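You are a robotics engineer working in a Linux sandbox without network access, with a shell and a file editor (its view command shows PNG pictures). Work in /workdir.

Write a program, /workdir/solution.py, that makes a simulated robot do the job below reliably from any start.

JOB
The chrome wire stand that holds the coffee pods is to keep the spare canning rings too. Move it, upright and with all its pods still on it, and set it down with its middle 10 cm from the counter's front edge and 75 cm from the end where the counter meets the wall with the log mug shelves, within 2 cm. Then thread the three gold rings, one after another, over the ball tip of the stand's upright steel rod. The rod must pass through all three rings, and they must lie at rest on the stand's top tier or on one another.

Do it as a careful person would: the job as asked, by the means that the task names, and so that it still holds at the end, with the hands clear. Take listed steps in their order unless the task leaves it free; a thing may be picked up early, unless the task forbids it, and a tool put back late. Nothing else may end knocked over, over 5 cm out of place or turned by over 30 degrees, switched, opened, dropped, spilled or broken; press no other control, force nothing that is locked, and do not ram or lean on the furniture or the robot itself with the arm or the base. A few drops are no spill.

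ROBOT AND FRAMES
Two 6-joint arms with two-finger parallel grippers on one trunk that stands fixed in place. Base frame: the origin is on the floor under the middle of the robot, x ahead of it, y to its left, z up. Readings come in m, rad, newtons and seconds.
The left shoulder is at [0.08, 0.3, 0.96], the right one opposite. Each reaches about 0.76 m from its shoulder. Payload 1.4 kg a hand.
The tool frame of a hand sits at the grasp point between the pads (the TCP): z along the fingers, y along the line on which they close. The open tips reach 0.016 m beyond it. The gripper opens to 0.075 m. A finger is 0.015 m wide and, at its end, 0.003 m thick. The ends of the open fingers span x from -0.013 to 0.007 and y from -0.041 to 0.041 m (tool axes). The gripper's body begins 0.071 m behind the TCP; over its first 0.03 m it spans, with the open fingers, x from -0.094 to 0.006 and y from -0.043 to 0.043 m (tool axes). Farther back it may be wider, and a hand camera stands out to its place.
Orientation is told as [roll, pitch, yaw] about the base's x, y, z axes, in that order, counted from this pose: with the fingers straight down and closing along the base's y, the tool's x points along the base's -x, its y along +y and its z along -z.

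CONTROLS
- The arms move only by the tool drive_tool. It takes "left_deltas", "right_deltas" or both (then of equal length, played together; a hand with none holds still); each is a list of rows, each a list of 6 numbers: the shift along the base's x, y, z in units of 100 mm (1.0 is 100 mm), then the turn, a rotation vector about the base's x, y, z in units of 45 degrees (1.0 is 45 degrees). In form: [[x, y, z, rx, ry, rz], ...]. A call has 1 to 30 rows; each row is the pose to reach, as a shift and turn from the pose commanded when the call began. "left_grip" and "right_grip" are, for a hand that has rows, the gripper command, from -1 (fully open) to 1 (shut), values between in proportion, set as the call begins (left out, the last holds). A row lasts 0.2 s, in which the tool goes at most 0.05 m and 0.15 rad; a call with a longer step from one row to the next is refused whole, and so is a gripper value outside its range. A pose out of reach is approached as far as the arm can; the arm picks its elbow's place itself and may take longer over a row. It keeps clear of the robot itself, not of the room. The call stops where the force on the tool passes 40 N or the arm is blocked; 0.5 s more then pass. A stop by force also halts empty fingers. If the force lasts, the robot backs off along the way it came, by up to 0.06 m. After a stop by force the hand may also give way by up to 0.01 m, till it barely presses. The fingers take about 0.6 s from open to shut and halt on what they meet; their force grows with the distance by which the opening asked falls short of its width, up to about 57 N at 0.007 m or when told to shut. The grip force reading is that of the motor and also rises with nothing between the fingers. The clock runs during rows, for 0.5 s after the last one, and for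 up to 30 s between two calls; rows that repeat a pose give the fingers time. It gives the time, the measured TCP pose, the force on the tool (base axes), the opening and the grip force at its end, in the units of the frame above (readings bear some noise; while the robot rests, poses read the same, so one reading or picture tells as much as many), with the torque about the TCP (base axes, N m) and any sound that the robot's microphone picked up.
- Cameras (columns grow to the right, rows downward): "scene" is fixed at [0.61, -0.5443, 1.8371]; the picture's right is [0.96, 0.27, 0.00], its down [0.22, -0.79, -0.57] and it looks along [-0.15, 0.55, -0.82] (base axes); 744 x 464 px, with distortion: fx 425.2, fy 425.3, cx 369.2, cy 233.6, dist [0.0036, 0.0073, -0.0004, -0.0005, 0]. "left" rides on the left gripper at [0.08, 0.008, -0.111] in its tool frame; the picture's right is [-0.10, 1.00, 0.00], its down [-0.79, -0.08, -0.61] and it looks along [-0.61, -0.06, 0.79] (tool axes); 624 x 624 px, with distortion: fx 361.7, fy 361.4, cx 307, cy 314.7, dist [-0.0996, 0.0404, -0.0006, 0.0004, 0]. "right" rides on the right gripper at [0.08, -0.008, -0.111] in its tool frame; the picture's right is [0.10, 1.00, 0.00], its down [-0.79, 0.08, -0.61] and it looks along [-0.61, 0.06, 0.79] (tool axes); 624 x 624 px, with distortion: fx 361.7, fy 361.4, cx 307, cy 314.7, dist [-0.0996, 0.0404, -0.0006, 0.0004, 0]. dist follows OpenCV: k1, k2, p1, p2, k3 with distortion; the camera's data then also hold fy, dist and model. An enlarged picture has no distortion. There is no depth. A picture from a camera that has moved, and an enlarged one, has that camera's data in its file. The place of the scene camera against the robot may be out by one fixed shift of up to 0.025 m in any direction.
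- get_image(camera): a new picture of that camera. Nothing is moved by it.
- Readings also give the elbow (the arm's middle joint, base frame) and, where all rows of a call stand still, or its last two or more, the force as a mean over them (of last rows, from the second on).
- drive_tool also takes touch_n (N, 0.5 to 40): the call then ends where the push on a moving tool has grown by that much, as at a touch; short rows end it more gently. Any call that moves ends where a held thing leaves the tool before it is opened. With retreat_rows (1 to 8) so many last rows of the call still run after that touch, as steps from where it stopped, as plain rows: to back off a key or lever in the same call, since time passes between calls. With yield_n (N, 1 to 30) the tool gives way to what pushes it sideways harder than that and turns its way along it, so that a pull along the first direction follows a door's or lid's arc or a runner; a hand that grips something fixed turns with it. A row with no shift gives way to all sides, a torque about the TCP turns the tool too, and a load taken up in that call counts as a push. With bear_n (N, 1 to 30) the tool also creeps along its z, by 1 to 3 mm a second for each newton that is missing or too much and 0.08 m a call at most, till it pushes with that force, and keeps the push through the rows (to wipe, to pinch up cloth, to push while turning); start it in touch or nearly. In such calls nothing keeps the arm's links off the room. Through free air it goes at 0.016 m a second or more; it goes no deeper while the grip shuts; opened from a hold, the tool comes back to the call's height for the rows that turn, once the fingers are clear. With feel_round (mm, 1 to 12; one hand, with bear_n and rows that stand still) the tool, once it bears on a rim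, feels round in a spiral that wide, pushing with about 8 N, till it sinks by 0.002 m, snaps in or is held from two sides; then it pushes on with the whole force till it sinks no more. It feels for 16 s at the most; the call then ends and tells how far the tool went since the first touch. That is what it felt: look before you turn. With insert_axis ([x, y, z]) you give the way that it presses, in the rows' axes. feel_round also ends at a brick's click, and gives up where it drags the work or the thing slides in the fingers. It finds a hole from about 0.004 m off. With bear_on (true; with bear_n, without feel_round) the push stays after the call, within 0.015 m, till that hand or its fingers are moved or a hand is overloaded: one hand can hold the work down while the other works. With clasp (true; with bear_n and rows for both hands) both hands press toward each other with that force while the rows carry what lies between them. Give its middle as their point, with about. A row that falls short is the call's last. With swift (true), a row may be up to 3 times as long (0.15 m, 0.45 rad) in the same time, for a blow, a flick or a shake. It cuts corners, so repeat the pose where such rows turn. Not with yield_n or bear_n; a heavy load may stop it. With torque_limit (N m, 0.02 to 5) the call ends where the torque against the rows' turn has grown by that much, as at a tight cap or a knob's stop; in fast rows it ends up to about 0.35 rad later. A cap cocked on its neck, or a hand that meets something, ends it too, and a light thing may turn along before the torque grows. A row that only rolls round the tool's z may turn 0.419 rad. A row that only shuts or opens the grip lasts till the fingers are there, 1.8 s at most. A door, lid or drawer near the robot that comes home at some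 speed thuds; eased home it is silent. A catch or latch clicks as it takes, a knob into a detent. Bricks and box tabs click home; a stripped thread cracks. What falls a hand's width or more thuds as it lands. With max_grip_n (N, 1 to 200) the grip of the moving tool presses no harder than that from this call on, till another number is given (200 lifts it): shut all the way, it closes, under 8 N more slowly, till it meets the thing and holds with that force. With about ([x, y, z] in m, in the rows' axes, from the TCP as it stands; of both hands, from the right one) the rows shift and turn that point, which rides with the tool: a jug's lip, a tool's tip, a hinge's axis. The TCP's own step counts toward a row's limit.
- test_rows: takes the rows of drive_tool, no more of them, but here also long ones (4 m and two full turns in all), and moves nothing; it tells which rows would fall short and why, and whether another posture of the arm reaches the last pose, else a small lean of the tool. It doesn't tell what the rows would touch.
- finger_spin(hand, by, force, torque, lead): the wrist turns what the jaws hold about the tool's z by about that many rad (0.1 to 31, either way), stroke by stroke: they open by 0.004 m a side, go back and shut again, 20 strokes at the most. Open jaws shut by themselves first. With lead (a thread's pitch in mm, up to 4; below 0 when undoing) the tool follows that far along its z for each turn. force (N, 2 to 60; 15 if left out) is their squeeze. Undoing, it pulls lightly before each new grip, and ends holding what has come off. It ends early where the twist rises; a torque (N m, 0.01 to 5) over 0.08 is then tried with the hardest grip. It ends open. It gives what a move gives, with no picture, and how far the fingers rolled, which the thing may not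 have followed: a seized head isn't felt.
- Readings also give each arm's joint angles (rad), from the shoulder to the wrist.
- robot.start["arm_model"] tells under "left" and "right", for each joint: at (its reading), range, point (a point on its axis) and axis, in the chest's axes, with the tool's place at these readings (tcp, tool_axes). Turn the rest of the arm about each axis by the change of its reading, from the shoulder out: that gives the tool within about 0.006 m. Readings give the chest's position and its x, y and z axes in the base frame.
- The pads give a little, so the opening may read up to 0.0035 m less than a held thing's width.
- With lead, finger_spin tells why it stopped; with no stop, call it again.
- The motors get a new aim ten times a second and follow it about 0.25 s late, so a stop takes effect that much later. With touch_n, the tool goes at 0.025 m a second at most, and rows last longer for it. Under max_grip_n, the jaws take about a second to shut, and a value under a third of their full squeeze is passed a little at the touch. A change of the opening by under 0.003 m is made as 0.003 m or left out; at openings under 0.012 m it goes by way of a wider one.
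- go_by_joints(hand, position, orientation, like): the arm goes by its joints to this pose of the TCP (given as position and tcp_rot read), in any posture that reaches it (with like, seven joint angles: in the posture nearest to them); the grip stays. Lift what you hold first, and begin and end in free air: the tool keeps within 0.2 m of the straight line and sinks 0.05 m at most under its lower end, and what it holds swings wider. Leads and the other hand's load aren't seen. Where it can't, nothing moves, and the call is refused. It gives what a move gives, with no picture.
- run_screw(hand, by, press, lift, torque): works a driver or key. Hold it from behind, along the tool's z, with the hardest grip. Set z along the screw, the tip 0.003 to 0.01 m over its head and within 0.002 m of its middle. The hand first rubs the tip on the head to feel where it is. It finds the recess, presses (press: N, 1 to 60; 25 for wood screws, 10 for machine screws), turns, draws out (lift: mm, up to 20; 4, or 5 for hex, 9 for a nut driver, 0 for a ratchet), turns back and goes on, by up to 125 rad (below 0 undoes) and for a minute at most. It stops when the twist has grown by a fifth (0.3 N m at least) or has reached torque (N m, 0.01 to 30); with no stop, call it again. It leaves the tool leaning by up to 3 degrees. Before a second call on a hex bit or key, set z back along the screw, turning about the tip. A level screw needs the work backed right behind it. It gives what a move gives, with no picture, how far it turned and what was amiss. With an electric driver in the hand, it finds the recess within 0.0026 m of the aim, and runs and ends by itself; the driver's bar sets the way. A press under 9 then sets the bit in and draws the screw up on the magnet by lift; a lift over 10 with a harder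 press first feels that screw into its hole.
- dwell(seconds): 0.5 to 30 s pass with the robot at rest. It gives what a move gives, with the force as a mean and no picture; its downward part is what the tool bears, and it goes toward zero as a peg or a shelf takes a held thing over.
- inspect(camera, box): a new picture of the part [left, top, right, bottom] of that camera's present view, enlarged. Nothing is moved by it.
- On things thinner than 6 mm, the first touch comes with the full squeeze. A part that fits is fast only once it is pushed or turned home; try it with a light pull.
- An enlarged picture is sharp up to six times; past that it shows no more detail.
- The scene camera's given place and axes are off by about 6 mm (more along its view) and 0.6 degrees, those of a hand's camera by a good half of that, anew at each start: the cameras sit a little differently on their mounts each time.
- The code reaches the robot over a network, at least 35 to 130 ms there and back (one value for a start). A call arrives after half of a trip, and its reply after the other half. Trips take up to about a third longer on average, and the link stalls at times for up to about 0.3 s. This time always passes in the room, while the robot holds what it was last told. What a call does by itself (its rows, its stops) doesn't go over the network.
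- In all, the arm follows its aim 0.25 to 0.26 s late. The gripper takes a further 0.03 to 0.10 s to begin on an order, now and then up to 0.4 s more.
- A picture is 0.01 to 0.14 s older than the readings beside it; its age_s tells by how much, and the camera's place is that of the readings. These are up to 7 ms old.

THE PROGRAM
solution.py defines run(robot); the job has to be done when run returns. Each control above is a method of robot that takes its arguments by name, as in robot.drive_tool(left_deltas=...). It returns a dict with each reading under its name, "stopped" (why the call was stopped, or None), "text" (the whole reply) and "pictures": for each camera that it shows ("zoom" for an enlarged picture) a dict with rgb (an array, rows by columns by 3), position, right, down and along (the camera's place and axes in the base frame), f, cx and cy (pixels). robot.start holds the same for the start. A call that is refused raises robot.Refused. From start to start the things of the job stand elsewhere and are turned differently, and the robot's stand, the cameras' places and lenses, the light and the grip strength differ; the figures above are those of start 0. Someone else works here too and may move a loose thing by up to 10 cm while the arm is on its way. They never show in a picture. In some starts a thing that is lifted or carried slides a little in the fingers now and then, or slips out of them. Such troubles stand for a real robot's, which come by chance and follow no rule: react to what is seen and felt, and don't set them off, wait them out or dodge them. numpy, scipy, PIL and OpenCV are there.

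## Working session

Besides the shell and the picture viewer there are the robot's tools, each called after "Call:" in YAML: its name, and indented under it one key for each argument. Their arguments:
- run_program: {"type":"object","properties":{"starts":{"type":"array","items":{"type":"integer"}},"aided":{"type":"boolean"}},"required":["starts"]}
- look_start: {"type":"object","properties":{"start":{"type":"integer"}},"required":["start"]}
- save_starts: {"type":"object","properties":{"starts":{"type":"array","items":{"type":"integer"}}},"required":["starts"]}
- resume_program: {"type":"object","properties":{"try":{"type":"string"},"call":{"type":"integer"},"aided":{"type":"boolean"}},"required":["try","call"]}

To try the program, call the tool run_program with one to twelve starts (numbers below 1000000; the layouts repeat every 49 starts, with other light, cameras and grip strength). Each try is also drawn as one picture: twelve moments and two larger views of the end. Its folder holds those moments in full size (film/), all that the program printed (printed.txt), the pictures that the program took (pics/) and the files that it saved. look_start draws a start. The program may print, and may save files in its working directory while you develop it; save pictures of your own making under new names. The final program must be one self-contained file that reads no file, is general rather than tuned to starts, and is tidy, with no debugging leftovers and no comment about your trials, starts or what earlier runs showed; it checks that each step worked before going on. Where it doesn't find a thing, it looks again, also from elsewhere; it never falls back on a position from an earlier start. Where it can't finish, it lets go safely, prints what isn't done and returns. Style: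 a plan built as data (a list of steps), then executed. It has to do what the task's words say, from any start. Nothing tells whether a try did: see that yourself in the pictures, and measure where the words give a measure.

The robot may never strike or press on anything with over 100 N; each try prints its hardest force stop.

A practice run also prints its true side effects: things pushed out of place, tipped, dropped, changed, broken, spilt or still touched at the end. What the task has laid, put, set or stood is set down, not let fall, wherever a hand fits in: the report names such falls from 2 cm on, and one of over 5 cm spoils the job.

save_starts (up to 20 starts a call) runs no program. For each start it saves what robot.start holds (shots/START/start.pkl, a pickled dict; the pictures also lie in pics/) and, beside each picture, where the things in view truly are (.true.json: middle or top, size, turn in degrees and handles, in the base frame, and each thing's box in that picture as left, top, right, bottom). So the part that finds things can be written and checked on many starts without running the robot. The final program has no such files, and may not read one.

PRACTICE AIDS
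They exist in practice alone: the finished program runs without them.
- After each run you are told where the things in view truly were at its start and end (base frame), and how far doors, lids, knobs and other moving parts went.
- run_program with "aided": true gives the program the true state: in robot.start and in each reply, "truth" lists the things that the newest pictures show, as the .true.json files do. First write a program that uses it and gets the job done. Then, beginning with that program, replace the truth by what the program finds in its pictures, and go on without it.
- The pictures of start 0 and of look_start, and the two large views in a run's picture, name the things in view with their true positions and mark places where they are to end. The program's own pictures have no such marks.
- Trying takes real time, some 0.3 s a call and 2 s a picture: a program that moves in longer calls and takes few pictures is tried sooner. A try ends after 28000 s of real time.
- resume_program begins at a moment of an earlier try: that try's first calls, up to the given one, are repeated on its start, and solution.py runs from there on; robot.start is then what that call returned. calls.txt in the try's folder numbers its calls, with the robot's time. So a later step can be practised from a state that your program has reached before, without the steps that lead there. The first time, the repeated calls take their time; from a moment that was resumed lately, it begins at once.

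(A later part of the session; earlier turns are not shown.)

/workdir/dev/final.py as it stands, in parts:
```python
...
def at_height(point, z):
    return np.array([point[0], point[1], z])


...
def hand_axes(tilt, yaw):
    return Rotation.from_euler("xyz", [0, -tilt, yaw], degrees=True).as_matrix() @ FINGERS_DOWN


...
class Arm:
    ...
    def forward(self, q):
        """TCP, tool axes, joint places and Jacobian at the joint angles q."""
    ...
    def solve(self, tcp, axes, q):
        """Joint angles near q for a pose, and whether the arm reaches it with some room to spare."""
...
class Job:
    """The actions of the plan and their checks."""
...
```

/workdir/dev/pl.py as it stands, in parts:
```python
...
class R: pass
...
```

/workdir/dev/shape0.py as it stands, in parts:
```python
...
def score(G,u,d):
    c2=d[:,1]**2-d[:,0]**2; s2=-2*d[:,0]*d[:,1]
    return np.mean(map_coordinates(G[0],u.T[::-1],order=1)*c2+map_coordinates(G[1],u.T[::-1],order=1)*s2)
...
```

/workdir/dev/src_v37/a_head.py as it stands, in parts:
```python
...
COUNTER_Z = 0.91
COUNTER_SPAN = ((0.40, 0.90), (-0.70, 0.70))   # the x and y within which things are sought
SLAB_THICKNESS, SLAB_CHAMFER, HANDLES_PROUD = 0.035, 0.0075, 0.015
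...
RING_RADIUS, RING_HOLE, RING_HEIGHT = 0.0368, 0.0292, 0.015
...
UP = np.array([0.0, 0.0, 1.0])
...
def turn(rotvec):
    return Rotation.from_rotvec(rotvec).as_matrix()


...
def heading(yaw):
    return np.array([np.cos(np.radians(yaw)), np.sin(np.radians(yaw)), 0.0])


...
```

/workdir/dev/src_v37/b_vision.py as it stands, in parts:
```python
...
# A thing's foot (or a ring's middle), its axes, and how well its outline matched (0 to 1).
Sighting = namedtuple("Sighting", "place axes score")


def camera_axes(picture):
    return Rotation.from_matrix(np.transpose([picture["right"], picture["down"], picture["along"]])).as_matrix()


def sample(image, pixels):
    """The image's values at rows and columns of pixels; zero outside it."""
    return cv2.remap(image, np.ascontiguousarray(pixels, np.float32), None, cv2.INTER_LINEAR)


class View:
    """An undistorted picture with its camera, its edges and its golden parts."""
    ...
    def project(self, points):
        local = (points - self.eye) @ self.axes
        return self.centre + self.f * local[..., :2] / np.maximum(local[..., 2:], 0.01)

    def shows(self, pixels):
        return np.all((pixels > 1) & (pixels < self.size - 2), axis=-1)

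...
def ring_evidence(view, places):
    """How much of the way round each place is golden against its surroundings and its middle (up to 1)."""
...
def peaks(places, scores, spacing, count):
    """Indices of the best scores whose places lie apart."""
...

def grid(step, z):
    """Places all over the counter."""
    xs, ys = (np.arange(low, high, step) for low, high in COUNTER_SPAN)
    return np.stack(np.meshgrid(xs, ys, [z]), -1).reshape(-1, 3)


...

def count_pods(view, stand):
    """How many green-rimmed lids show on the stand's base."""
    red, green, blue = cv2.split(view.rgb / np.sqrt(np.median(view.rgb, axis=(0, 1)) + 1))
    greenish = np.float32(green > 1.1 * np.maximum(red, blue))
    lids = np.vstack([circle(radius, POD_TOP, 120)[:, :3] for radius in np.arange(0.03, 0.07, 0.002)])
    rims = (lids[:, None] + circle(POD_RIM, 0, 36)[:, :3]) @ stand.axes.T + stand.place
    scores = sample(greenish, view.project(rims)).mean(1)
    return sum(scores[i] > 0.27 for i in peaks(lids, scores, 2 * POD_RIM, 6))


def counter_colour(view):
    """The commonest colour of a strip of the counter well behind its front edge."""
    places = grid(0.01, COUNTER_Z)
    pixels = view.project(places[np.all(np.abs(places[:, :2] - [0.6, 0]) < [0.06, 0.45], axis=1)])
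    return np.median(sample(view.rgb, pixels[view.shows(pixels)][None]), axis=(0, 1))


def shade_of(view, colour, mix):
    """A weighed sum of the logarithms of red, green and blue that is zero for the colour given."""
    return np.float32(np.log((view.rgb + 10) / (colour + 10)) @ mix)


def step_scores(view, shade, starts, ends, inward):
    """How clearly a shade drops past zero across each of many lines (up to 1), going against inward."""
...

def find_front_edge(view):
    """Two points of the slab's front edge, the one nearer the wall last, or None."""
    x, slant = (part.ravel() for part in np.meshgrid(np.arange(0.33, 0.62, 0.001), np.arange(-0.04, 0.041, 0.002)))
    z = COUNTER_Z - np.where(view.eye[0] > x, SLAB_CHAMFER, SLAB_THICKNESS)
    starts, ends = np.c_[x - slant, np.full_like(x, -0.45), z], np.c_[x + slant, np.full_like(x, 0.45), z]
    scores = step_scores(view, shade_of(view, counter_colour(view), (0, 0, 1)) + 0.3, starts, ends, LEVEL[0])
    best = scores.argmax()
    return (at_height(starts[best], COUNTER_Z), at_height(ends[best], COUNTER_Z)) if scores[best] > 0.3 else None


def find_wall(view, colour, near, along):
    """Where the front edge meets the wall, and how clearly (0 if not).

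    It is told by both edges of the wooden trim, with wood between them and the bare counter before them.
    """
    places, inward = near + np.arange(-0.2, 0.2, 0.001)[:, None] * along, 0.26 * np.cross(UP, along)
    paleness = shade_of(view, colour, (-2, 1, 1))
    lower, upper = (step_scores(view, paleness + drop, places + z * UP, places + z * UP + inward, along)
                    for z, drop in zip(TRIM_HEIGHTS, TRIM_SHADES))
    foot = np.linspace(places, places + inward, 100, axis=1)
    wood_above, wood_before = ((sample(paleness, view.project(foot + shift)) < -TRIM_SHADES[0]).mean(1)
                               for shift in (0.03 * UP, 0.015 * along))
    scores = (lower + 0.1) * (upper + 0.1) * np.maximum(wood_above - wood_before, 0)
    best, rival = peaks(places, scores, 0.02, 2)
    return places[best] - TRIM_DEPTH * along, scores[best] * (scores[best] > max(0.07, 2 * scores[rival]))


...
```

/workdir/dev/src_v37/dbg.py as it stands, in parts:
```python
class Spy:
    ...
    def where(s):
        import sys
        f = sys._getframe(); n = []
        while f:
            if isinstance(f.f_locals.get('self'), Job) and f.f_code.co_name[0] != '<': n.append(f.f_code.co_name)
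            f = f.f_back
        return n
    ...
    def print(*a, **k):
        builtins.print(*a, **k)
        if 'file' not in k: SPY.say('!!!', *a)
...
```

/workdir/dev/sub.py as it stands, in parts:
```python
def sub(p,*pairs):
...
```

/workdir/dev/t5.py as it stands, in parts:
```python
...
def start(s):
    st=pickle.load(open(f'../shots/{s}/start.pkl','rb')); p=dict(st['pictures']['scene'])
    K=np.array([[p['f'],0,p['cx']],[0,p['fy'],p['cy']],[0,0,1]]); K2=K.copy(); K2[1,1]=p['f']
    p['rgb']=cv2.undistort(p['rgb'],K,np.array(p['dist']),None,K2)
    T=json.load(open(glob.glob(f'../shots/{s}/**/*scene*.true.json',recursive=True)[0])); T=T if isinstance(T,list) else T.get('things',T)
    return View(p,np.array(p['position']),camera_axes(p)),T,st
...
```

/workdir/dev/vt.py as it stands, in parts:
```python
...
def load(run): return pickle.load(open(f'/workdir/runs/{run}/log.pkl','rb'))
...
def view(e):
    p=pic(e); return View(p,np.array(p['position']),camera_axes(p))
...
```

```bash
cd /workdir; cat dev/mont.py; cat dev/pl.py; cat dev/t18.py; cat dev/common.py; cat dev/build.sh; cat dev/sub.py; cmp solution.py dev/final.py && echo same
```

```text
import sys,pickle,cv2,numpy as np
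L=pickle.load(open(sys.argv[1]+'/log.pkl','rb')); idx=[int(a) for a in sys.argv[3:]]; n=int(sys.argv[2])
S=min(1500//n,624)
ims=[]
for i in idx:
    im=L[i]['pic']['rgb']
    im=cv2.imdecode(im,1) if im.ndim<3 else im[:,:,::-1]
    im=np.ascontiguousarray(im)
    for uv,col in L[i].get('extra',{}).get('marks',[]):
        for q in uv:
            if abs(q).max()<5000: cv2.circle(im,(int(round(q[0])),int(round(q[1]))),1,col,-1)
    h,w=im.shape[:2]
    if w>h: im=im[:,(w-h)//2:(w+h)//2] if L[i]['box'] is not None and L[i]['box'][2]-L[i]['box'][0]<600 else np.vstack([im,np.zeros((w-h,w,3),np.uint8)])
    if L[i]['cam']!='scene': im=im[::-1,::-1]
    im=cv2.resize(np.ascontiguousarray(im),(S,S),interpolation=cv2.INTER_AREA); cv2.putText(im,f"{i} {L[i]['tag']}",(5,18),0,0.6,(0,255,255),2); ims.append(im)
while len(ims)%n: ims.append(ims[0]*0)
cv2.imwrite('/workdir/dev/m.png',np.vstack([np.hstack(ims[k:k+n]) for k in range(0,len(ims),n)]))
import json,pickle,sys,time,numpy as np
np.set_printoptions(precision=3,suppress=True,linewidth=200)
exec(''.join(open('/workdir/dev/src/'+f).read() for f in ('a_head.py','b_vision.py','c_arm.py','d_room.py','e_job.py')))
class R: pass
def make(s,err=ZERO):
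    r=R(); r.start=pickle.load(open(f'/workdir/shots/{s}/start.pkl','rb'))
    T=json.load(open(f'/workdir/shots/{s}/pics/000_scene.true.json'))['things']+json.load(open(f'/workdir/shots/{s}/pics/000_left.true.json'))['things']
    T0=json.load(open(f'/workdir/shots/{s}/pics/000_scene.true.json'))['things']
    g=lambda n,T=T:[np.array(o['centre']) for o in T if o['name']==n]
    off=g('coffee cabinet left drawer')[0]-[.667,.242,.742] if g('coffee cabinet left drawer') else g('back door lever')[0]-[.298,.631,.98]
    job=Job(r); room=job.room
    room.corner=np.array([.455,.55,.91])+off*[1,1,0]+err; along=np.array([0,-1.,0]); room.axes=np.c_[np.cross(UP,along),along,UP]
    room.stand=upright(at_height(g('pod stand')[0]+err,.91)); room.rings=[upright(p+err) for p in g('canning ring',T0)]
    room.canister=upright(np.array([.715,.03,.91])+off*[1,1,0]+err)
    for a in job.arms:
        a.q=a.route([a.spot(),a.home])[-1]; a.tcp,a.axes=a.forward(a.q)[:2]
    return job,off
from pl import *
rng=np.random.default_rng(0)
for s in range(36):
    err=rng.uniform(-1,1,3)*[.008,.008,0]
    job,off=make(s,err); room=job.room; t=time.time(); out=[]
    for a in job.arms: a.skew=FINGERS_DOWN.T@turn([0,np.radians(3),0])@FINGERS_DOWN; a.shift=np.array([-.005,0,-.012])
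    for k in range(3):
        g=job.plan_stand()
        if g is None: out.append('NONE'); break
        held=in_hand_at(at_rod(room.stand,g,0),room.stand)
        way,r=next(w for w in (job.way_with_stand(g,held,tg) for tg in job.stand_targets()) if w[0])
        tg=at_height(way[-1].point,.91); out.append(f"{g.arm.side[0]}{g.tilt} r{r:.1f} {((tg-room.goal)[:2]*1000).round().astype(int)}"); room.stand=upright(tg)
        if apart(tg,room.goal)<.005: break
    t1=time.time()-t
    for k in range(3):
        rings=sorted(room.rings,key=lambda r:apart(r.place,room.stand.place)); ok=None
        for r in rings:
            g,risk=job.plan_threading(r)
            if risk<1.2: ok=r; out.append(f'| {r.place[1]:.2f} s{g.side} r{risk:.1f}'); break
        if ok is None: ok=rings[0]; out.append(f'| {ok.place[1]:.2f} SHIFT')
        room.rings=[r for r in room.rings if r is not ok]
    print(s,off[:2],*out,f'{t1:.0f}s {time.time()-t:.0f}s',flush=True)
import json,pickle,glob,os
import numpy as np, cv2
from scipy.spatial.transform import Rotation as Rot
from scipy.optimize import least_squares
def loadpic(path):
    d=json.load(open(path[:-4]+'.json'))
    d['rgb']=cv2.imread(path)[:,:,::-1].copy()
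    for k in('position','right','down','along'): d[k]=np.array(d[k],float)
    return d
def camR(p):
    R=np.array([p['right'],p['down'],p['along']]).T
    u,_,v=np.linalg.svd(R); return u@v
def proj(p,X,R=None,t=None):
    R=camR(p) if R is None else R; t=p['position'] if t is None else t
    c=(np.asarray(X,float)-t)@R
    x=c[...,0]/c[...,2]; y=c[...,1]/c[...,2]
    if 'dist' in p:
        k1,k2,p1,p2,k3=p['dist']; r=x*x+y*y; g=1+k1*r+k2*r*r+k3*r**3
        x,y=x*g+2*p1*x*y+p2*(r+2*x*x), y*g+p1*(r+2*y*y)+2*p2*x*y
    return np.stack([p['f']*x+p['cx'],p.get('fy',p['f'])*y+p['cy']],-1)
class Arm:
    def __init__(s,m,chest=(0,0,0.96)):
        s.at=np.array(m['at']); s.rng=np.array(m['range']); s.pt=np.array(m['point'])+chest; s.ax=np.array(m['axis']); s.tcp=np.array(m['tcp'])+chest; s.R=np.array(m['tool_axes']).T
        s.idx=[0,1,3,4,5,6]
    def fk(s,q,all=False):
        R=np.eye(3); t=np.zeros(3); P=[]
        for i in s.idx:
            Ri=Rot.from_rotvec(s.ax[i]/np.linalg.norm(s.ax[i])*(q[i]-s.at[i])).as_matrix()
            P.append(R@s.pt[i]+t)
            t=t+R@(s.pt[i]-Ri@s.pt[i]); R=R@Ri
        if all: return np.array(P+[R@s.tcp+t])
        return R@s.tcp+t,R@s.R
    def ik(s,p,R,q0=None):
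        q=np.array(s.at if q0 is None else q0,float)
        def f(x):
            q[s.idx]=x; a,B=s.fk(q); return np.r_[a-p,0.2*Rot.from_matrix(B@R.T).as_rotvec()]
        lo,hi=s.rng[s.idx].T.copy(); lo[2]=0.26
        r=least_squares(f,np.clip(q[s.idx],lo+1e-3,hi-1e-3),bounds=(lo,hi)); q[s.idx]=r.x
        return q.copy(),np.linalg.norm(r.fun)
R0=np.diag([-1.,1,-1])
def toolR(tilt,yaw,roll=0): return Rot.from_euler('xyz',[roll,-tilt,yaw],degrees=True).as_matrix()@R0
cd /workdir/dev/src; cat a_head.py b_vision.py c_arm.py d_room.py e_job.py > ../final.py; cat ../final.py dbg.py > ../../solution.py; python3 -c "import ast;ast.parse(open('/workdir/solution.py').read())"
def sub(p,*pairs):
    p='/workdir/dev/src/'+p; s=open(p).read()
    for a,b in pairs:
        if isinstance(a,tuple):
            i=s.index(a[0]); j=s.index(a[1],i); s=s[:i]+b+s[j:]
        else:
            assert s.count(a)==1,(a,s.count(a)); s=s.replace(a,b)
    open(p,'w').write(s)
same
```

```bash
cd /workdir; python3 - <<'E'
import pickle, json, numpy as np, cv2
ims=[]
for s in (36,85,183,232,330,379,477,526):
    st=pickle.load(open(f'shots/{s}/start.pkl','rb'))
    p=st['pictures']['scene']
    print(s, np.round(p['position'],2), np.round(p['along'],2), round(p['f']), 'L',st['left_position'], st['left_tcp_rot'], 'R', st['right_position'], st['chest position'])
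    t=json.load(open(f'shots/{s}/pics/000_scene.true.json'))
    t=t if isinstance(t,list) else t.get('things',t)
    print('   ',[(o['name'][:12],o.get('centre') or o.get('top')) for o in t if any(k in o['name'] for k in ('stand','ring','canister','counter'))])
    im=p['rgb'][:,:,::-1].copy(); cv2.putText(im,str(s),(5,25),0,0.9,(0,255,255),2); ims.append(cv2.resize(im,None,fx=.8,fy=.8,interpolation=cv2.INTER_AREA))
cv2.imwrite('dev/m.png',np.vstack([np.hstack(ims[i:i+2]) for i in range(0,8,2)]))
E
```

```text
36 [ 0.33 -0.6   1.73] [ 0.14  0.7  -0.71] 395 L [0.0848, 0.5535, 0.9863] [0.003, 0.007, 0.002] R [0.398, -0.2992, 0.8844] [0.0002, -0.0002, 0.9601]
    [('pod stand', [0.272, 0.634, 1.035]), ('coffee count', [1.219, -0.056, 0.91]), ('canning ring', [0.38, 0.501, 0.917]), ('canning ring', [0.469, 0.405, 0.917]), ('canning ring', [0.725, 0.042, 0.917])]
85 [ 0.86 -0.19  1.91] [-0.41  0.4  -0.82] 436 L [0.0868, 0.5526, 0.9857] [0.0, -0.004, 0.001] R [0.398, -0.2994, 0.8846] [-0.0002, -0.0, 0.9602]
    [('pod stand', [0.268, 0.637, 1.035]), ('coffee count', [1.219, -0.056, 0.91]), ('canning ring', [0.38, 0.501, 0.917]), ('canning ring', [0.469, 0.405, 0.917]), ('canning ring', [0.725, 0.042, 0.917])]
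183 [ 0.71 -0.33  1.91] [-0.24  0.56 -0.79] 456 L [0.0849, 0.5535, 0.9863] [0.004, 0.007, 0.001] R [0.3979, -0.2991, 0.8845] [0.0, -0.0001, 0.9599]
    [('pod stand', [0.272, 0.634, 1.035]), ('coffee count', [1.219, -0.056, 0.91]), ('canning ring', [0.38, 0.501, 0.917]), ('canning ring', [0.469, 0.405, 0.917]), ('canning ring', [0.725, 0.042, 0.917])]
232 [0.9  0.04 1.97] [-0.44  0.2  -0.88] 471 L [0.085, 0.5536, 0.9865] [0.003, 0.007, 0.002] R [0.3978, -0.2992, 0.8844] [-0.0001, 0.0, 0.9599]
    [('pod stand', [0.272, 0.634, 1.035]), ('coffee count', [1.219, -0.056, 0.91]), ('canning ring', [0.38, 0.501, 0.917]), ('canning ring', [0.469, 0.405, 0.917]), ('canning ring', [0.725, 0.042, 0.917])]
330 [ 1.07 -0.38  2.12] [-0.46  0.44 -0.77] 594 L [0.0851, 0.5536, 0.9863] [0.004, 0.007, 0.002] R [0.3979, -0.2992, 0.8845] [-0.0001, -0.0001, 0.96]
    [('pod stand', [0.272, 0.634, 1.035]), ('coffee count', [1.219, -0.056, 0.91]), ('canning ring', [0.38, 0.501, 0.917]), ('canning ring', [0.469, 0.405, 0.917]), ('canning ring', [0.725, 0.042, 0.917])]
379 [ 1.09 -0.6   1.93] [-0.48  0.6  -0.64] 617 L [0.0854, 0.5533, 0.9858] [0.002, 0.004, 0.002] R [0.3978, -0.2993, 0.8846] [0.0001, 0.0002, 0.9601]
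    [('pod stand', [0.268, 0.637, 1.035]), ('coffee count', [1.219, -0.056, 0.91]), ('canning ring', [0.38, 0.501, 0.917]), ('canning ring', [0.469, 0.405, 0.917]), ('canning ring', [0.725, 0.042, 0.917])]
477 [1.05 0.2  1.86] [-0.59  0.07 -0.81] 546 L [0.0849, 0.5536, 0.9864] [0.003, 0.007, 0.002] R [0.3978, -0.2992, 0.8845] [0.0, -0.0, 0.9601]
    [('pod stand', [0.271, 0.635, 1.035]), ('coffee count', [1.219, -0.056, 0.91]), ('canning ring', [0.38, 0.501, 0.917]), ('canning ring', [0.469, 0.405, 0.917]), ('canning ring', [0.725, 0.042, 0.917])]
526 [ 0.49 -0.45  1.88] [-0.01  0.68 -0.74] 543 L [0.0847, 0.5537, 0.9862] [0.003, 0.007, 0.002] R [0.3979, -0.2992, 0.8843] [0.0001, -0.0001, 0.96]
    [('pod stand', [0.272, 0.634, 1.035]), ('coffee count', [1.219, -0.056, 0.91]), ('canning ring', [0.38, 0.501, 0.917]), ('canning ring', [0.469, 0.405, 0.917]), ('canning ring', [0.725, 0.042, 0.917])]
```

View /workdir/dev/m.png

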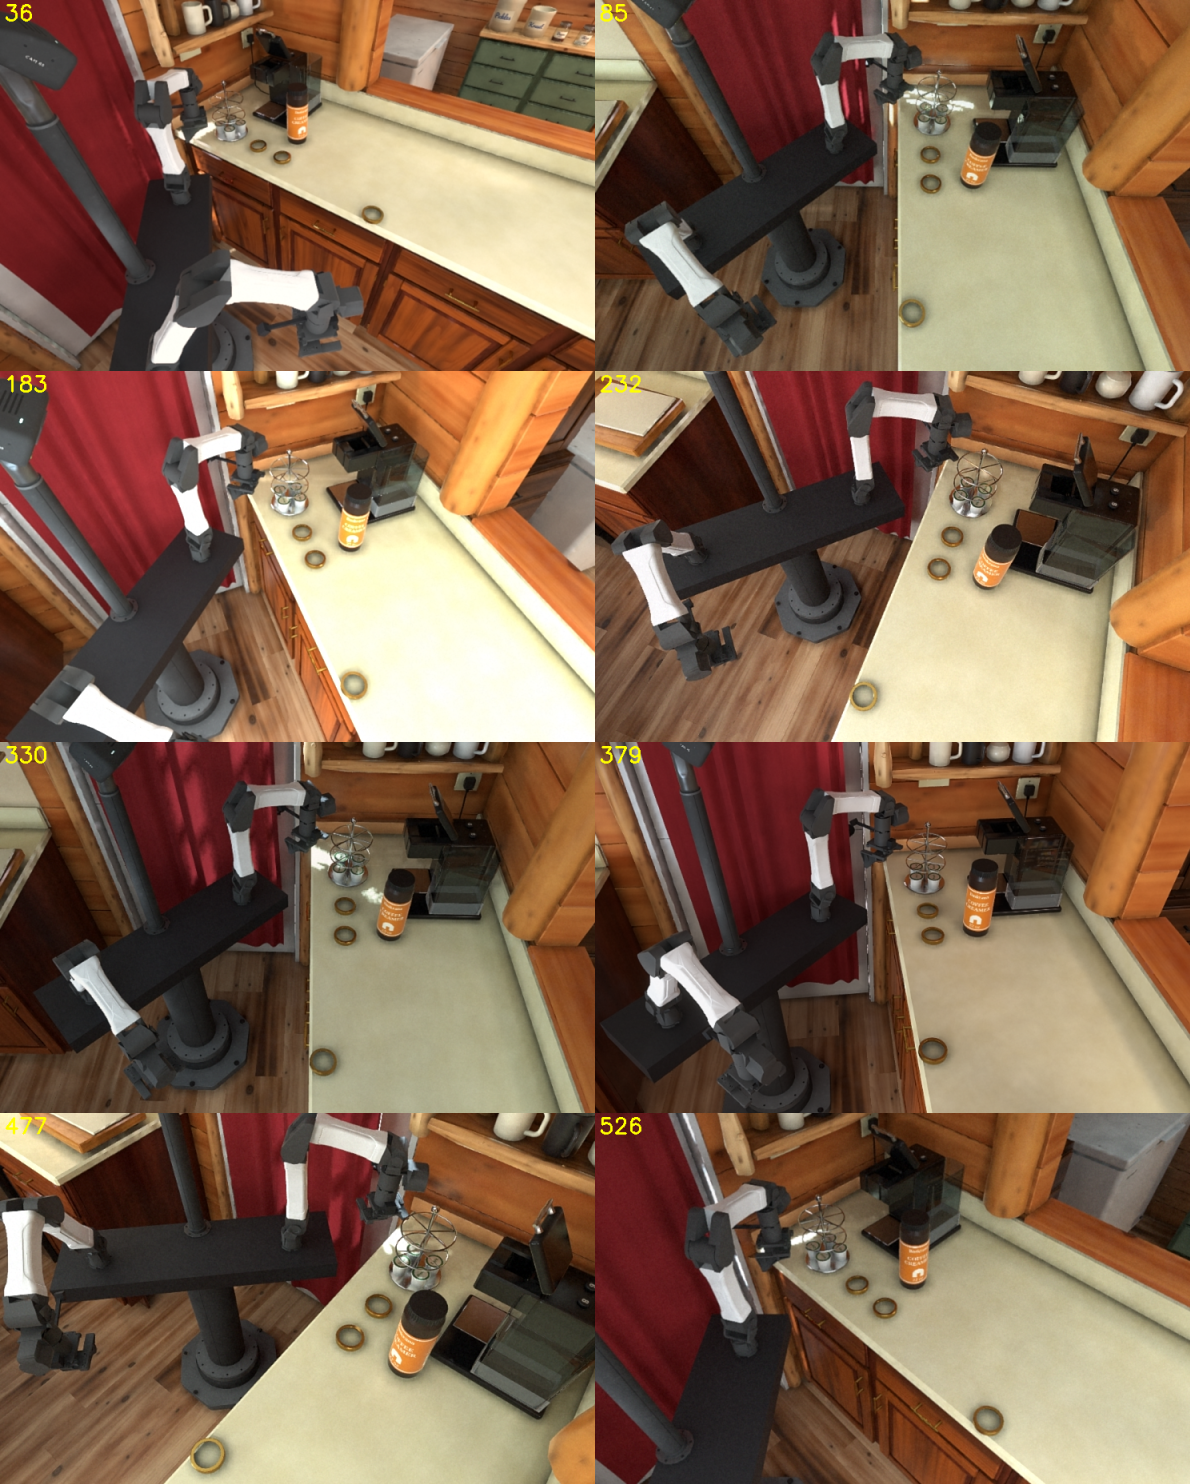

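```bash
cd /workdir/dev; cp -r src src_v38; cp final.py final_v38.py; cat > k1.py <<'E'
from pl import *
import glob
seen={}
for f in sorted(glob.glob('/workdir/shots/*/start.pkl'),key=lambda f:int(f.split('/')[-2])):
    st=pickle.load(open(f,'rb')); s=int(f.split('/')[-2])
    T=json.load(open(f'/workdir/shots/{s}/pics/000_scene.true.json'))['things']
    g=lambda n:[o['centre'] for o in T if o['name']==n]
    key=(tuple(np.round(st['left_position'],2)),tuple(np.round(st['right_position'],2)),str(g('coffee cabinet left drawer')))
    seen.setdefault(key,[]).append(s)
for k,v in seen.items(): print([float(x) for x in k[0]],[float(x) for x in k[1]],k[2],v)
r=R(); r.start=pickle.load(open('/workdir/shots/36/start.pkl','rb')); job=Job(r); a=job.left
print(a.pivots, a.limits, r.start['left_joint angles'], a.forward(a.q)[2])
q0=job.right.q
for z in (0.924,0.95,1.1,1.194):
    out=[]
    for t in (45,50,55,60,65,70,75,85):
        q=q0; best=0
        for rad in np.arange(0.4,0.8,0.004):
            ax=hand_axes(t,0); q,ok=a.solve(at_height(a.base+[rad,0,0],z),ax,q)
            if ok: best=rad
        out.append(f'{t}:{best:.3f}')
    print(z,*out)
for t in (45,65,75,85,90):
    q=q0; print('tilt',t)
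    for rad in np.arange(0.45,0.14,-0.03):
        q,ok=a.solve(at_height(a.base+[rad,0,0],1.107),hand_axes(t,0),q); P=a.forward(q)[2]
        print('  ',round(rad,2),ok,q.round(2),'elbow',(P[2]-a.base*[1,1,0]).round(3),'wrist',(P[3]-a.base*[1,1,0]).round(3))
E
python3 k1.py
```

```text
[0.4, 0.3, 0.89] [0.4, -0.3, 0.88] [[0.667, 0.242, 0.742]] [0, 2, 8, 29]
[0.4, 0.3, 0.89] [0.4, -0.3, 0.89] [[0.667, 0.292, 0.742]] [1, 7, 20, 21]
[0.4, 0.3, 0.89] [0.4, -0.3, 0.88] [[0.717, 0.292, 0.742]] [3, 6, 16, 22]
[0.4, 0.3, 0.89] [0.4, -0.3, 0.89] [[0.667, 0.242, 0.742]] [4, 5, 10, 11, 13, 14, 23, 34]
[0.4, 0.3, 0.89] [0.4, -0.3, 0.88] [[0.717, 0.242, 0.742]] [9, 27, 33]
[0.4, 0.3, 0.88] [0.4, -0.3, 0.88] [[0.667, 0.242, 0.742]] [12]
[0.39, 0.3, 0.89] [0.39, -0.3, 0.88] [[0.667, 0.242, 0.742]] [15]
[0.4, 0.3, 0.89] [0.4, -0.3, 0.88] [[0.667, 0.292, 0.742]] [17]
[0.31, 0.3, 0.89] [0.4, -0.3, 0.89] [[0.667, 0.292, 0.742]] [18]
[0.25, 0.49, 0.89] [0.4, -0.3, 0.89] [] [19]
[0.3, 0.3, 0.89] [0.4, -0.3, 0.88] [[0.667, 0.242, 0.742]] [24]
[0.31, 0.3, 0.88] [0.4, -0.3, 0.88] [[0.667, 0.242, 0.742]] [25, 32]
[0.25, 0.49, 0.88] [0.4, -0.3, 0.88] [] [26]
[0.31, 0.3, 0.88] [0.4, -0.3, 0.89] [[0.667, 0.242, 0.742]] [28]
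[0.39, 0.3, 0.89] [0.4, -0.3, 0.89] [[0.667, 0.242, 0.742]] [30]
[0.4, 0.3, 0.89] [0.31, -0.3, 0.88] [[0.667, 0.242, 0.742]] [31]
[0.4, 0.3, 0.88] [0.4, -0.3, 0.88] [[0.717, 0.242, 0.742]] [35]
[0.08, 0.55, 0.99] [0.4, -0.3, 0.88] [[0.371, 0.643, 0.742]] [36, 183, 232, 477, 526]
[0.09, 0.55, 0.99] [0.4, -0.3, 0.88] [[0.371, 0.643, 0.742]] [85, 330, 379]
[[0.06  0.3   0.919]
 [0.066 0.319 0.96 ]
 [0.063 0.309 1.224]
 [0.13  0.552 1.226]
 [0.141 0.591 1.152]
 [0.13  0.553 1.117]] [[-2.533 -1.486  0.55  -1.486  0.085 -2.009]
 [ 2.969  2.009  3.004  1.486  3.057  2.009]] [-1.3, -0.038, 0.0, 1.84, 1.339, 1.578, -1.3] [[0.06  0.3   0.919]
 [0.066 0.319 0.96 ]
 [0.063 0.31  1.224]
 [0.13  0.553 1.226]
 [0.14  0.591 1.152]
 [0.13  0.553 1.117]]
0.924 45:0.640 50:0.660 55:0.680 60:0.700 65:0.716 70:0.732 75:0.744 85:0.764
0.95 45:0.628 50:0.652 55:0.672 60:0.692 65:0.712 70:0.728 75:0.740 85:0.760
1.1 45:0.536 50:0.564 55:0.592 60:0.616 65:0.644 70:0.664 75:0.688 85:0.720
1.194 45:0.424 50:0.460 55:0.496 60:0.532 65:0.564 70:0.592 75:0.620 85:0.668
tilt 45
   0.45 True [0.   0.21 1.24 0.91 1.57 0.  ] elbow [ 0.075 -0.     1.218] wrist [ 0.311 -0.     1.308]
   0.42 True [0.   0.09 1.38 0.89 1.57 0.  ] elbow [ 0.044 -0.     1.223] wrist [ 0.281 -0.     1.308]
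   0.39 True [ 0.   -0.03  1.5   0.88  1.57  0.  ] elbow [ 0.013 -0.     1.224] wrist [ 0.251 -0.     1.308]
   0.36 True [ 0.   -0.14  1.6   0.89  1.57  0.  ] elbow [-0.016 -0.     1.222] wrist [ 0.221 -0.     1.308]
   0.33 True [ 0.   -0.24  1.68  0.92  1.57  0.  ] elbow [-0.044 -0.     1.216] wrist [ 0.191 -0.     1.308]
   0.3 True [ 0.   -0.35  1.75  0.95  1.57  0.  ] elbow [-0.07  -0.     1.208] wrist [ 0.161 -0.     1.308]
   0.27 True [ 0.   -0.45  1.81  1.    1.57  0.  ] elbow [-0.096 -0.     1.197] wrist [ 0.131 -0.     1.308]
   0.24 True [ 0.   -0.55  1.85  1.06  1.57  0.  ] elbow [-0.119 -0.     1.185] wrist [ 0.101 -0.     1.308]
   0.21 True [ 0.   -0.65  1.88  1.12  1.57  0.  ] elbow [-0.14 -0.    1.17] wrist [ 0.071 -0.     1.308]
   0.18 True [ 0.   -0.74  1.9   1.2   1.57  0.  ] elbow [-0.159  0.     1.154] wrist [ 0.041 -0.     1.308]
   0.15 True [ 0.   -0.83  1.9   1.29  1.57  0.  ] elbow [-0.175  0.     1.138] wrist [ 0.011 -0.     1.308]
tilt 65
   0.45 True [ 0.   -0.08  1.79  0.3   1.57  0.  ] elbow [-0.    -0.     1.223] wrist [ 0.251 -0.     1.248]
   0.42 True [ 0.   -0.19  1.89  0.31  1.57  0.  ] elbow [-0.03  -0.     1.219] wrist [ 0.221 -0.     1.248]
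   0.39 True [ 0.   -0.3   1.97  0.34  1.57  0.  ] elbow [-0.059 -0.     1.212] wrist [ 0.191 -0.     1.248]
   0.36 True [ 0.   -0.42  2.04  0.38  1.57  0.  ] elbow [-0.087 -0.     1.201] wrist [ 0.161 -0.     1.248]
   0.33 True [ 0.   -0.53  2.1   0.44  1.57  0.  ] elbow [-0.114 -0.     1.188] wrist [ 0.131 -0.     1.248]
   0.3 True [ 0.   -0.65  2.15  0.51  1.57  0.  ] elbow [-0.139 -0.     1.171] wrist [ 0.101 -0.     1.248]
   0.27 True [ 0.   -0.76  2.18  0.59  1.57  0.  ] elbow [-0.162 -0.     1.151] wrist [ 0.071 -0.     1.248]
   0.24 True [ 0.   -0.87  2.19  0.68  1.57  0.  ] elbow [-0.182  0.     1.13 ] wrist [ 0.041 -0.     1.248]
   0.21 True [ 0.   -0.98  2.2   0.79  1.57  0.  ] elbow [-0.199  0.     1.108] wrist [ 0.011 -0.     1.248]
   0.18 True [ 0.   -1.07  2.18  0.9   1.57  0.  ] elbow [-0.212  0.     1.086] wrist [-0.019  0.     1.248]
   0.15 True [ 0.   -1.16  2.16  1.01  1.57  0.  ] elbow [-0.222  0.     1.065] wrist [-0.049  0.     1.248]
tilt 75
   0.45 True [ 0.   -0.16  2.01 -0.01  1.57  0.  ] elbow [-0.023 -0.     1.221] wrist [ 0.229 -0.     1.212]
   0.42 True [ 0.   -0.28  2.1   0.01  1.57  0.  ] elbow [-0.053 -0.     1.214] wrist [ 0.199 -0.     1.212]
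   0.39 True [ 0.   -0.4   2.18  0.05  1.57  0.  ] elbow [-0.083 -0.     1.203] wrist [ 0.169 -0.     1.212]
   0.36 True [ 0.   -0.52  2.24  0.11  1.57  0.  ] elbow [-0.112 -0.     1.189] wrist [ 0.139 -0.     1.212]
   0.33 True [ 0.   -0.65  2.3   0.19  1.57  0.  ] elbow [-0.14 -0.    1.17] wrist [ 0.109 -0.     1.212]
   0.3 True [ 0.   -0.78  2.33  0.27  1.57  0.  ] elbow [-0.165 -0.     1.148] wrist [ 0.079 -0.     1.212]
   0.27 True [ 0.   -0.9   2.36  0.38  1.57  0.  ] elbow [-0.187  0.     1.124] wrist [ 0.049 -0.     1.212]
   0.24 True [ 0.   -1.02  2.36  0.49  1.57  0.  ] elbow [-0.206  0.     1.097] wrist [ 0.019 -0.     1.212]
   0.21 True [ 0.   -1.14  2.36  0.62  1.57  0.  ] elbow [-0.22   0.     1.071] wrist [-0.011  0.     1.212]
   0.18 True [ 0.   -1.24  2.33  0.74  1.57  0.  ] elbow [-0.23   0.     1.045] wrist [-0.041  0.     1.212]
   0.15 True [ 0.04 -1.34  2.29  0.87  1.61  0.01] elbow [-0.236  0.01   1.022] wrist [-0.071  0.003  1.212]
tilt 85
   0.45 True [ 0.   -0.2   2.2  -0.34  1.57  0.  ] elbow [-0.033 -0.     1.219] wrist [ 0.214 -0.     1.172]
   0.42 True [ 0.   -0.33  2.29 -0.31  1.57  0.  ] elbow [-0.065 -0.     1.21 ] wrist [ 0.184 -0.     1.172]
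   0.39 True [ 0.   -0.46  2.37 -0.25  1.57  0.  ] elbow [-0.097 -0.     1.197] wrist [ 0.154 -0.     1.172]
   0.36 True [ 0.   -0.59  2.43 -0.18  1.57  0.  ] elbow [-0.128 -0.     1.179] wrist [ 0.124 -0.     1.172]
   0.33 True [ 0.   -0.74  2.48 -0.09  1.57  0.  ] elbow [-0.157 -0.     1.156] wrist [ 0.094 -0.     1.172]
   0.3 True [ 0.   -0.88  2.52  0.02  1.57  0.  ] elbow [-0.184  0.     1.128] wrist [ 0.064 -0.     1.172]
   0.27 True [ 0.   -1.03  2.54  0.15  1.57  0.  ] elbow [-0.206  0.     1.096] wrist [ 0.034 -0.     1.172]
   0.24 True [ 0.   -1.17  2.54  0.29  1.57  0.  ] elbow [-0.223  0.     1.063] wrist [ 0.004 -0.     1.172]
   0.21 True [ 0.   -1.3   2.52  0.44  1.57  0.  ] elbow [-0.234  0.     1.03 ] wrist [-0.026  0.     1.172]
   0.18 True [ 0.   -1.42  2.48  0.59  1.57  0.  ] elbow [-0.241  0.     1.001] wrist [-0.056  0.     1.172]
   0.15 False [-0.   -1.51  2.43  0.74  1.57 -0.  ] elbow [-0.244 -0.001  0.975] wrist [-0.086 -0.     1.172]
tilt 90
   0.45 True [ 0.   -0.2   2.29 -0.51  1.57  0.  ] elbow [-0.033 -0.     1.219] wrist [ 0.21  -0.     1.151]
   0.42 True [ 0.   -0.33  2.38 -0.48  1.57  0.  ] elbow [-0.066 -0.     1.21 ] wrist [ 0.18  -0.     1.151]
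   0.39 True [ 0.   -0.47  2.46 -0.42  1.57  0.  ] elbow [-0.098 -0.     1.196] wrist [ 0.15  -0.     1.151]
   0.36 True [ 0.   -0.61  2.52 -0.34  1.57  0.  ] elbow [-0.131 -0.     1.176] wrist [ 0.12  -0.     1.151]
   0.33 True [ 0.   -0.76  2.57 -0.24  1.57  0.  ] elbow [-0.163 -0.     1.151] wrist [ 0.09  -0.     1.151]
   0.3 True [ 0.   -0.92  2.61 -0.11  1.57  0.  ] elbow [-0.191  0.     1.119] wrist [ 0.06  -0.     1.151]
   0.27 True [ 0.   -1.08  2.62  0.03  1.57  0.  ] elbow [-0.213  0.     1.084] wrist [ 0.03  -0.     1.151]
   0.24 True [ 0.   -1.24  2.62  0.19  1.57  0.  ] elbow [-0.23   0.     1.046] wrist [-0.     0.     1.151]
   0.21 True [ 0.   -1.38  2.6   0.35  1.57  0.  ] elbow [-0.239  0.     1.01 ] wrist [-0.03   0.     1.151]
   0.18 False [ 0.   -1.5   2.56  0.52  1.57  0.  ] elbow [-0.243  0.001  0.978] wrist [-0.06   0.     1.151]
   0.15 False [-0.   -1.61  2.5   0.68  1.57  0.  ] elbow [-0.244 -0.     0.951] wrist [-0.09  -0.     1.151]
```

```bash
cd /workdir/dev; python3 - <<'E'
from sub import sub
sub('a_head.py',
("COUNTER_SPAN = ((0.40, 0.90), (-0.70, 0.70))   # the x and y within which things are sought",
 "COUNTER_SPAN = ((0.40, 0.90), (-0.70, 0.70))   # where things are sought: from the robot, across and along the counter"),
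("    return np.array([np.cos(np.radians(yaw)), np.sin(np.radians(yaw)), 0.0])\n",
 "    return np.stack([np.cos(np.radians(yaw)), np.sin(np.radians(yaw)), np.zeros(np.shape(yaw))], -1)\n"))
sub('b_vision.py',
(("def grid(step, z):","def count_pods"),'''def grid(yaw, span, step, z):
    """Places all over a part of the counter, which lies in the direction yaw from the robot."""
    xs, ys = (np.arange(low, high, step) for low, high in span)
    return np.stack(np.meshgrid(xs, ys, [z]), -1).reshape(-1, 3) @ turn(np.radians(yaw) * UP).T


def ring_candidates(view, yaw):
    """Places on the counter where the picture may show a ring."""
    places = grid(yaw, COUNTER_SPAN, 0.005, COUNTER_Z + RING_HEIGHT / 2)
    scores = ring_evidence(view, places)
    return [places[i] for i in peaks(places, scores, 0.05, 6) if scores[i] > 0.55]


'''),
(("def counter_colour(view):","def shade_of"),'''def counter_colour(view, yaw):
    """The commonest colour of a strip of the counter well behind its front edge."""
    pixels = view.project(grid(yaw, ((0.55, 0.655), (-0.44, 0.445)), 0.01, COUNTER_Z))
    return np.median(sample(view.rgb, pixels[view.shows(pixels)][None]), axis=(0, 1))


'''),
(("def find_front_edge(view):","def find_wall"),'''def find_front_edge(view, about, step=0.001):
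    """The slab's front edge, as the yaw of its normal (within 8 degrees of about) and its distance, and its score."""
    yaws, distances = (part.ravel() for part in np.meshgrid(about + np.arange(-8, 8.01, 250 * step),
                                                            np.arange(0.33, 0.62, step)))
    inward, half = heading(yaws), 0.45 * heading(yaws + 90)
    z = COUNTER_Z - np.where(inward @ view.eye > distances, SLAB_CHAMFER, SLAB_THICKNESS)
    middles = distances[:, None] * inward + z[:, None] * UP
    shade = shade_of(view, counter_colour(view, about), (0, 0, 1)) + 0.3
    scores = step_scores(view, shade, middles - half, middles + half, inward[:, None])
    best = scores.argmax()
    return Edge(yaws[best], distances[best], scores[best])


'''),
('Sighting = namedtuple("Sighting", "place axes score")\n','Sighting = namedtuple("Sighting", "place axes score")\nEdge = namedtuple("Edge", "yaw distance score")\n'))
E
cat > k2.py <<'E'
from pl import *
import glob
from common import loadpic
for f in sorted(glob.glob('/workdir/shots/*/start.pkl'),key=lambda f:int(f.split('/')[-2])):
    st=pickle.load(open(f,'rb')); s=int(f.split('/')[-2]); p=st['pictures']['scene']
    v=View(p,np.array(p['position']),camera_axes(p)); t=time.process_time()
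    E=[find_front_edge(v,a,0.003) for a in range(-60,61,15)]
    print(s,*[f'{e.yaw:.0f}/{e.distance*100:.0f}:{e.score:.2f}' for e in E],f'{time.process_time()-t:.1f}s',flush=True)
E
python3 k2.py 2>&1 | grep -v Warn
```

```text
0 -60/62:0.09 -37/59:0.07 -24/59:0.14 -7/46:0.13 1/46:0.50 7/45:0.20 29/52:0.12 53/62:0.20 56/62:0.23 0.6s
1 -57/62:0.10 -39/44:0.08 -28/38:0.09 -7/50:0.13 0/45:0.65 7/45:0.13 38/46:0.24 38/46:0.25 59/59:0.30 0.5s
2 -58/50:0.13 -40/48:0.07 -22/57:0.13 -10/52:0.18 0/44:0.43 8/46:0.27 32/57:0.15 44/54:0.11 68/40:0.06 0.5s
3 -68/47:0.06 -37/54:0.10 -26/62:0.14 -7/47:0.14 -0/51:0.85 7/54:0.15 36/61:0.12 37/60:0.11 65/52:0.05 0.5s
4 -68/47:0.08 -37/59:0.08 -33/62:0.11 -18/57:0.14 0/46:0.55 7/44:0.21 37/58:0.18 39/56:0.19 52/62:0.09 0.5s
5 -66/36:0.10 -38/42:0.11 -22/52:0.10 -17/55:0.17 -0/45:0.69 7/45:0.18 33/45:0.22 42/46:0.21 68/57:0.30 0.5s
6 -58/50:0.07 -37/44:0.12 -24/52:0.12 -11/58:0.14 -0/50:0.91 20/62:0.18 32/49:0.29 53/62:0.26 54/62:0.26 0.5s
7 -55/34:0.10 -38/46:0.11 -26/51:0.15 -7/47:0.22 0/46:0.56 12/42:0.14 23/52:0.14 44/56:0.14 68/55:0.06 0.5s
8 -67/49:0.08 -39/35:0.09 -28/56:0.15 -7/43:0.15 0/46:0.59 21/54:0.13 25/52:0.17 40/61:0.20 68/47:0.19 0.5s
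9 -60/52:0.12 -46/33:0.16 -28/60:0.20 -7/47:0.20 0/49:0.46 12/60:0.20 24/54:0.15 39/62:0.09 63/41:0.06 0.5s
10 -58/56:0.12 -37/34:0.12 -30/61:0.17 -10/47:0.15 -0/47:0.53 7/58:0.16 22/50:0.12 38/61:0.11 68/42:0.08 0.5s
11 -67/48:0.11 -37/58:0.07 -22/35:0.10 -15/55:0.16 -0/45:0.44 11/41:0.18 29/52:0.14 53/59:0.21 63/60:0.22 0.5s
12 -52/33:0.11 -41/35:0.11 -22/47:0.12 -10/52:0.15 0/45:0.57 8/52:0.13 24/48:0.24 48/62:0.23 59/43:0.10 0.5s
13 -54/40:0.12 -52/41:0.12 -30/59:0.12 -8/45:0.19 0/46:0.60 11/44:0.19 24/52:0.16 41/56:0.13 62/34:0.06 0.5s
14 -58/33:0.20 -53/35:0.12 -35/49:0.13 -14/61:0.12 -0/47:0.47 8/47:0.14 30/62:0.14 38/61:0.12 66/60:0.08 0.5s
15 -65/49:0.11 -50/59:0.09 -30/59:0.16 -22/59:0.16 0/44:0.49 7/56:0.19 23/49:0.13 39/58:0.12 60/39:0.06 0.5s
16 -68/51:0.15 -40/46:0.10 -25/35:0.11 -7/47:0.23 -0/50:0.67 7/51:0.13 26/54:0.11 37/55:0.14 56/60:0.13 0.5s
17 -66/61:0.11 -53/54:0.10 -24/51:0.12 -7/33:0.27 -0/46:0.50 18/50:0.17 23/47:0.13 48/61:0.10 57/54:0.06 0.5s
18 -65/56:0.12 -53/62:0.08 -26/58:0.12 -16/56:0.16 -0/46:0.72 7/46:0.38 34/50:0.15 53/59:0.28 53/58:0.33 0.5s
19 -64/37:0.10 -42/58:0.09 -24/57:0.08 -7/48:0.11 0/47:0.76 23/62:0.18 23/62:0.17 39/50:0.21 61/58:0.14 0.5s
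20 -54/60:0.10 -49/62:0.10 -22/58:0.07 -10/44:0.12 0/45:0.58 8/47:0.17 38/62:0.17 38/62:0.16 68/54:0.08 0.5s
21 -61/52:0.15 -46/38:0.14 -26/60:0.17 -10/45:0.17 0/45:0.55 8/47:0.12 30/55:0.11 44/59:0.16 56/52:0.10 0.5s
22 -64/34:0.23 -38/53:0.13 -38/53:0.13 -7/51:0.18 -0/51:0.53 13/62:0.14 38/62:0.10 38/62:0.10 52/54:0.07 0.5s
23 -61/34:0.17 -53/57:0.13 -30/60:0.15 -7/42:0.15 0/44:0.52 7/59:0.13 22/51:0.12 38/59:0.12 68/60:0.11 0.5s
24 -66/62:0.11 -39/39:0.11 -30/60:0.13 -16/53:0.18 1/44:0.69 7/46:0.16 29/46:0.15 51/58:0.24 53/58:0.23 0.5s
25 -64/55:0.10 -39/59:0.11 -22/55:0.11 -7/52:0.15 0/46:0.61 18/53:0.32 22/55:0.17 51/57:0.31 52/58:0.30 0.5s
26 -68/51:0.13 -48/62:0.11 -25/56:0.10 -7/33:0.15 -0/44:0.74 9/43:0.20 23/53:0.11 45/59:0.09 54/58:0.08 0.5s
27 -56/58:0.10 -43/47:0.11 -22/60:0.13 -7/47:0.20 0/50:0.60 13/54:0.12 24/62:0.13 38/59:0.10 61/53:0.07 0.5s
28 -53/39:0.14 -52/33:0.15 -29/62:0.17 -16/60:0.13 0/46:0.73 20/56:0.14 24/59:0.18 47/53:0.11 57/47:0.09 0.5s
29 -61/51:0.07 -40/44:0.11 -28/41:0.13 -7/45:0.12 0/47:0.68 7/44:0.14 36/51:0.28 53/59:0.29 54/59:0.28 0.5s
30 -57/58:0.13 -37/60:0.10 -30/61:0.15 -9/46:0.16 0/45:0.55 13/43:0.12 26/61:0.13 51/58:0.14 52/58:0.13 0.6s
31 -68/55:0.10 -37/54:0.10 -36/55:0.13 -10/54:0.19 0/45:0.59 7/45:0.20 24/50:0.09 39/56:0.11 63/55:0.06 0.5s
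32 -63/53:0.14 -45/35:0.12 -31/61:0.15 -7/43:0.13 -1/46:0.66 8/49:0.12 28/60:0.16 48/52:0.10 53/49:0.06 0.5s
33 -59/33:0.16 -52/58:0.15 -22/59:0.17 -8/46:0.24 0/48:0.49 18/57:0.12 24/53:0.11 38/56:0.11 56/45:0.10 0.5s
34 -64/42:0.10 -37/46:0.09 -22/36:0.14 -9/54:0.18 0/46:0.51 7/45:0.30 38/58:0.16 37/58:0.18 53/62:0.10 0.5s
35 -61/51:0.10 -46/60:0.09 -23/35:0.15 -9/34:0.22 -0/51:0.60 7/56:0.17 23/62:0.13 44/60:0.12 52/59:0.07 0.5s
36 -55/62:0.16 -46/62:0.30 -37/39:0.05 -14/56:0.06 0/51:0.07 17/56:0.11 36/44:0.17 45/49:0.93 52/50:0.20 0.5s
85 -63/47:0.10 -48/40:0.11 -22/40:0.09 -18/52:0.10 -0/48:0.08 19/54:0.10 37/40:0.16 45/49:0.98 52/46:0.22 0.5s
Traceback (most recent call last):
  File "/workdir/dev/k2.py", line 7, in <module>
    E=[find_front_edge(v,a,0.003) for a in range(-60,61,15)]
       ~~~~~~~~~~~~~~~^^^^^^^^^^^
  File "<string>", line 342, in find_front_edge
  File "<string>", line 313, in counter_colour
  File "<string>", line 82, in sample
cv2.error: OpenCV(4.12.0) /io/opencv/modules/imgproc/src/imgwarp.cpp:1703: error: (-215:Assertion failed) !_map1.empty() in function 'remap'
```

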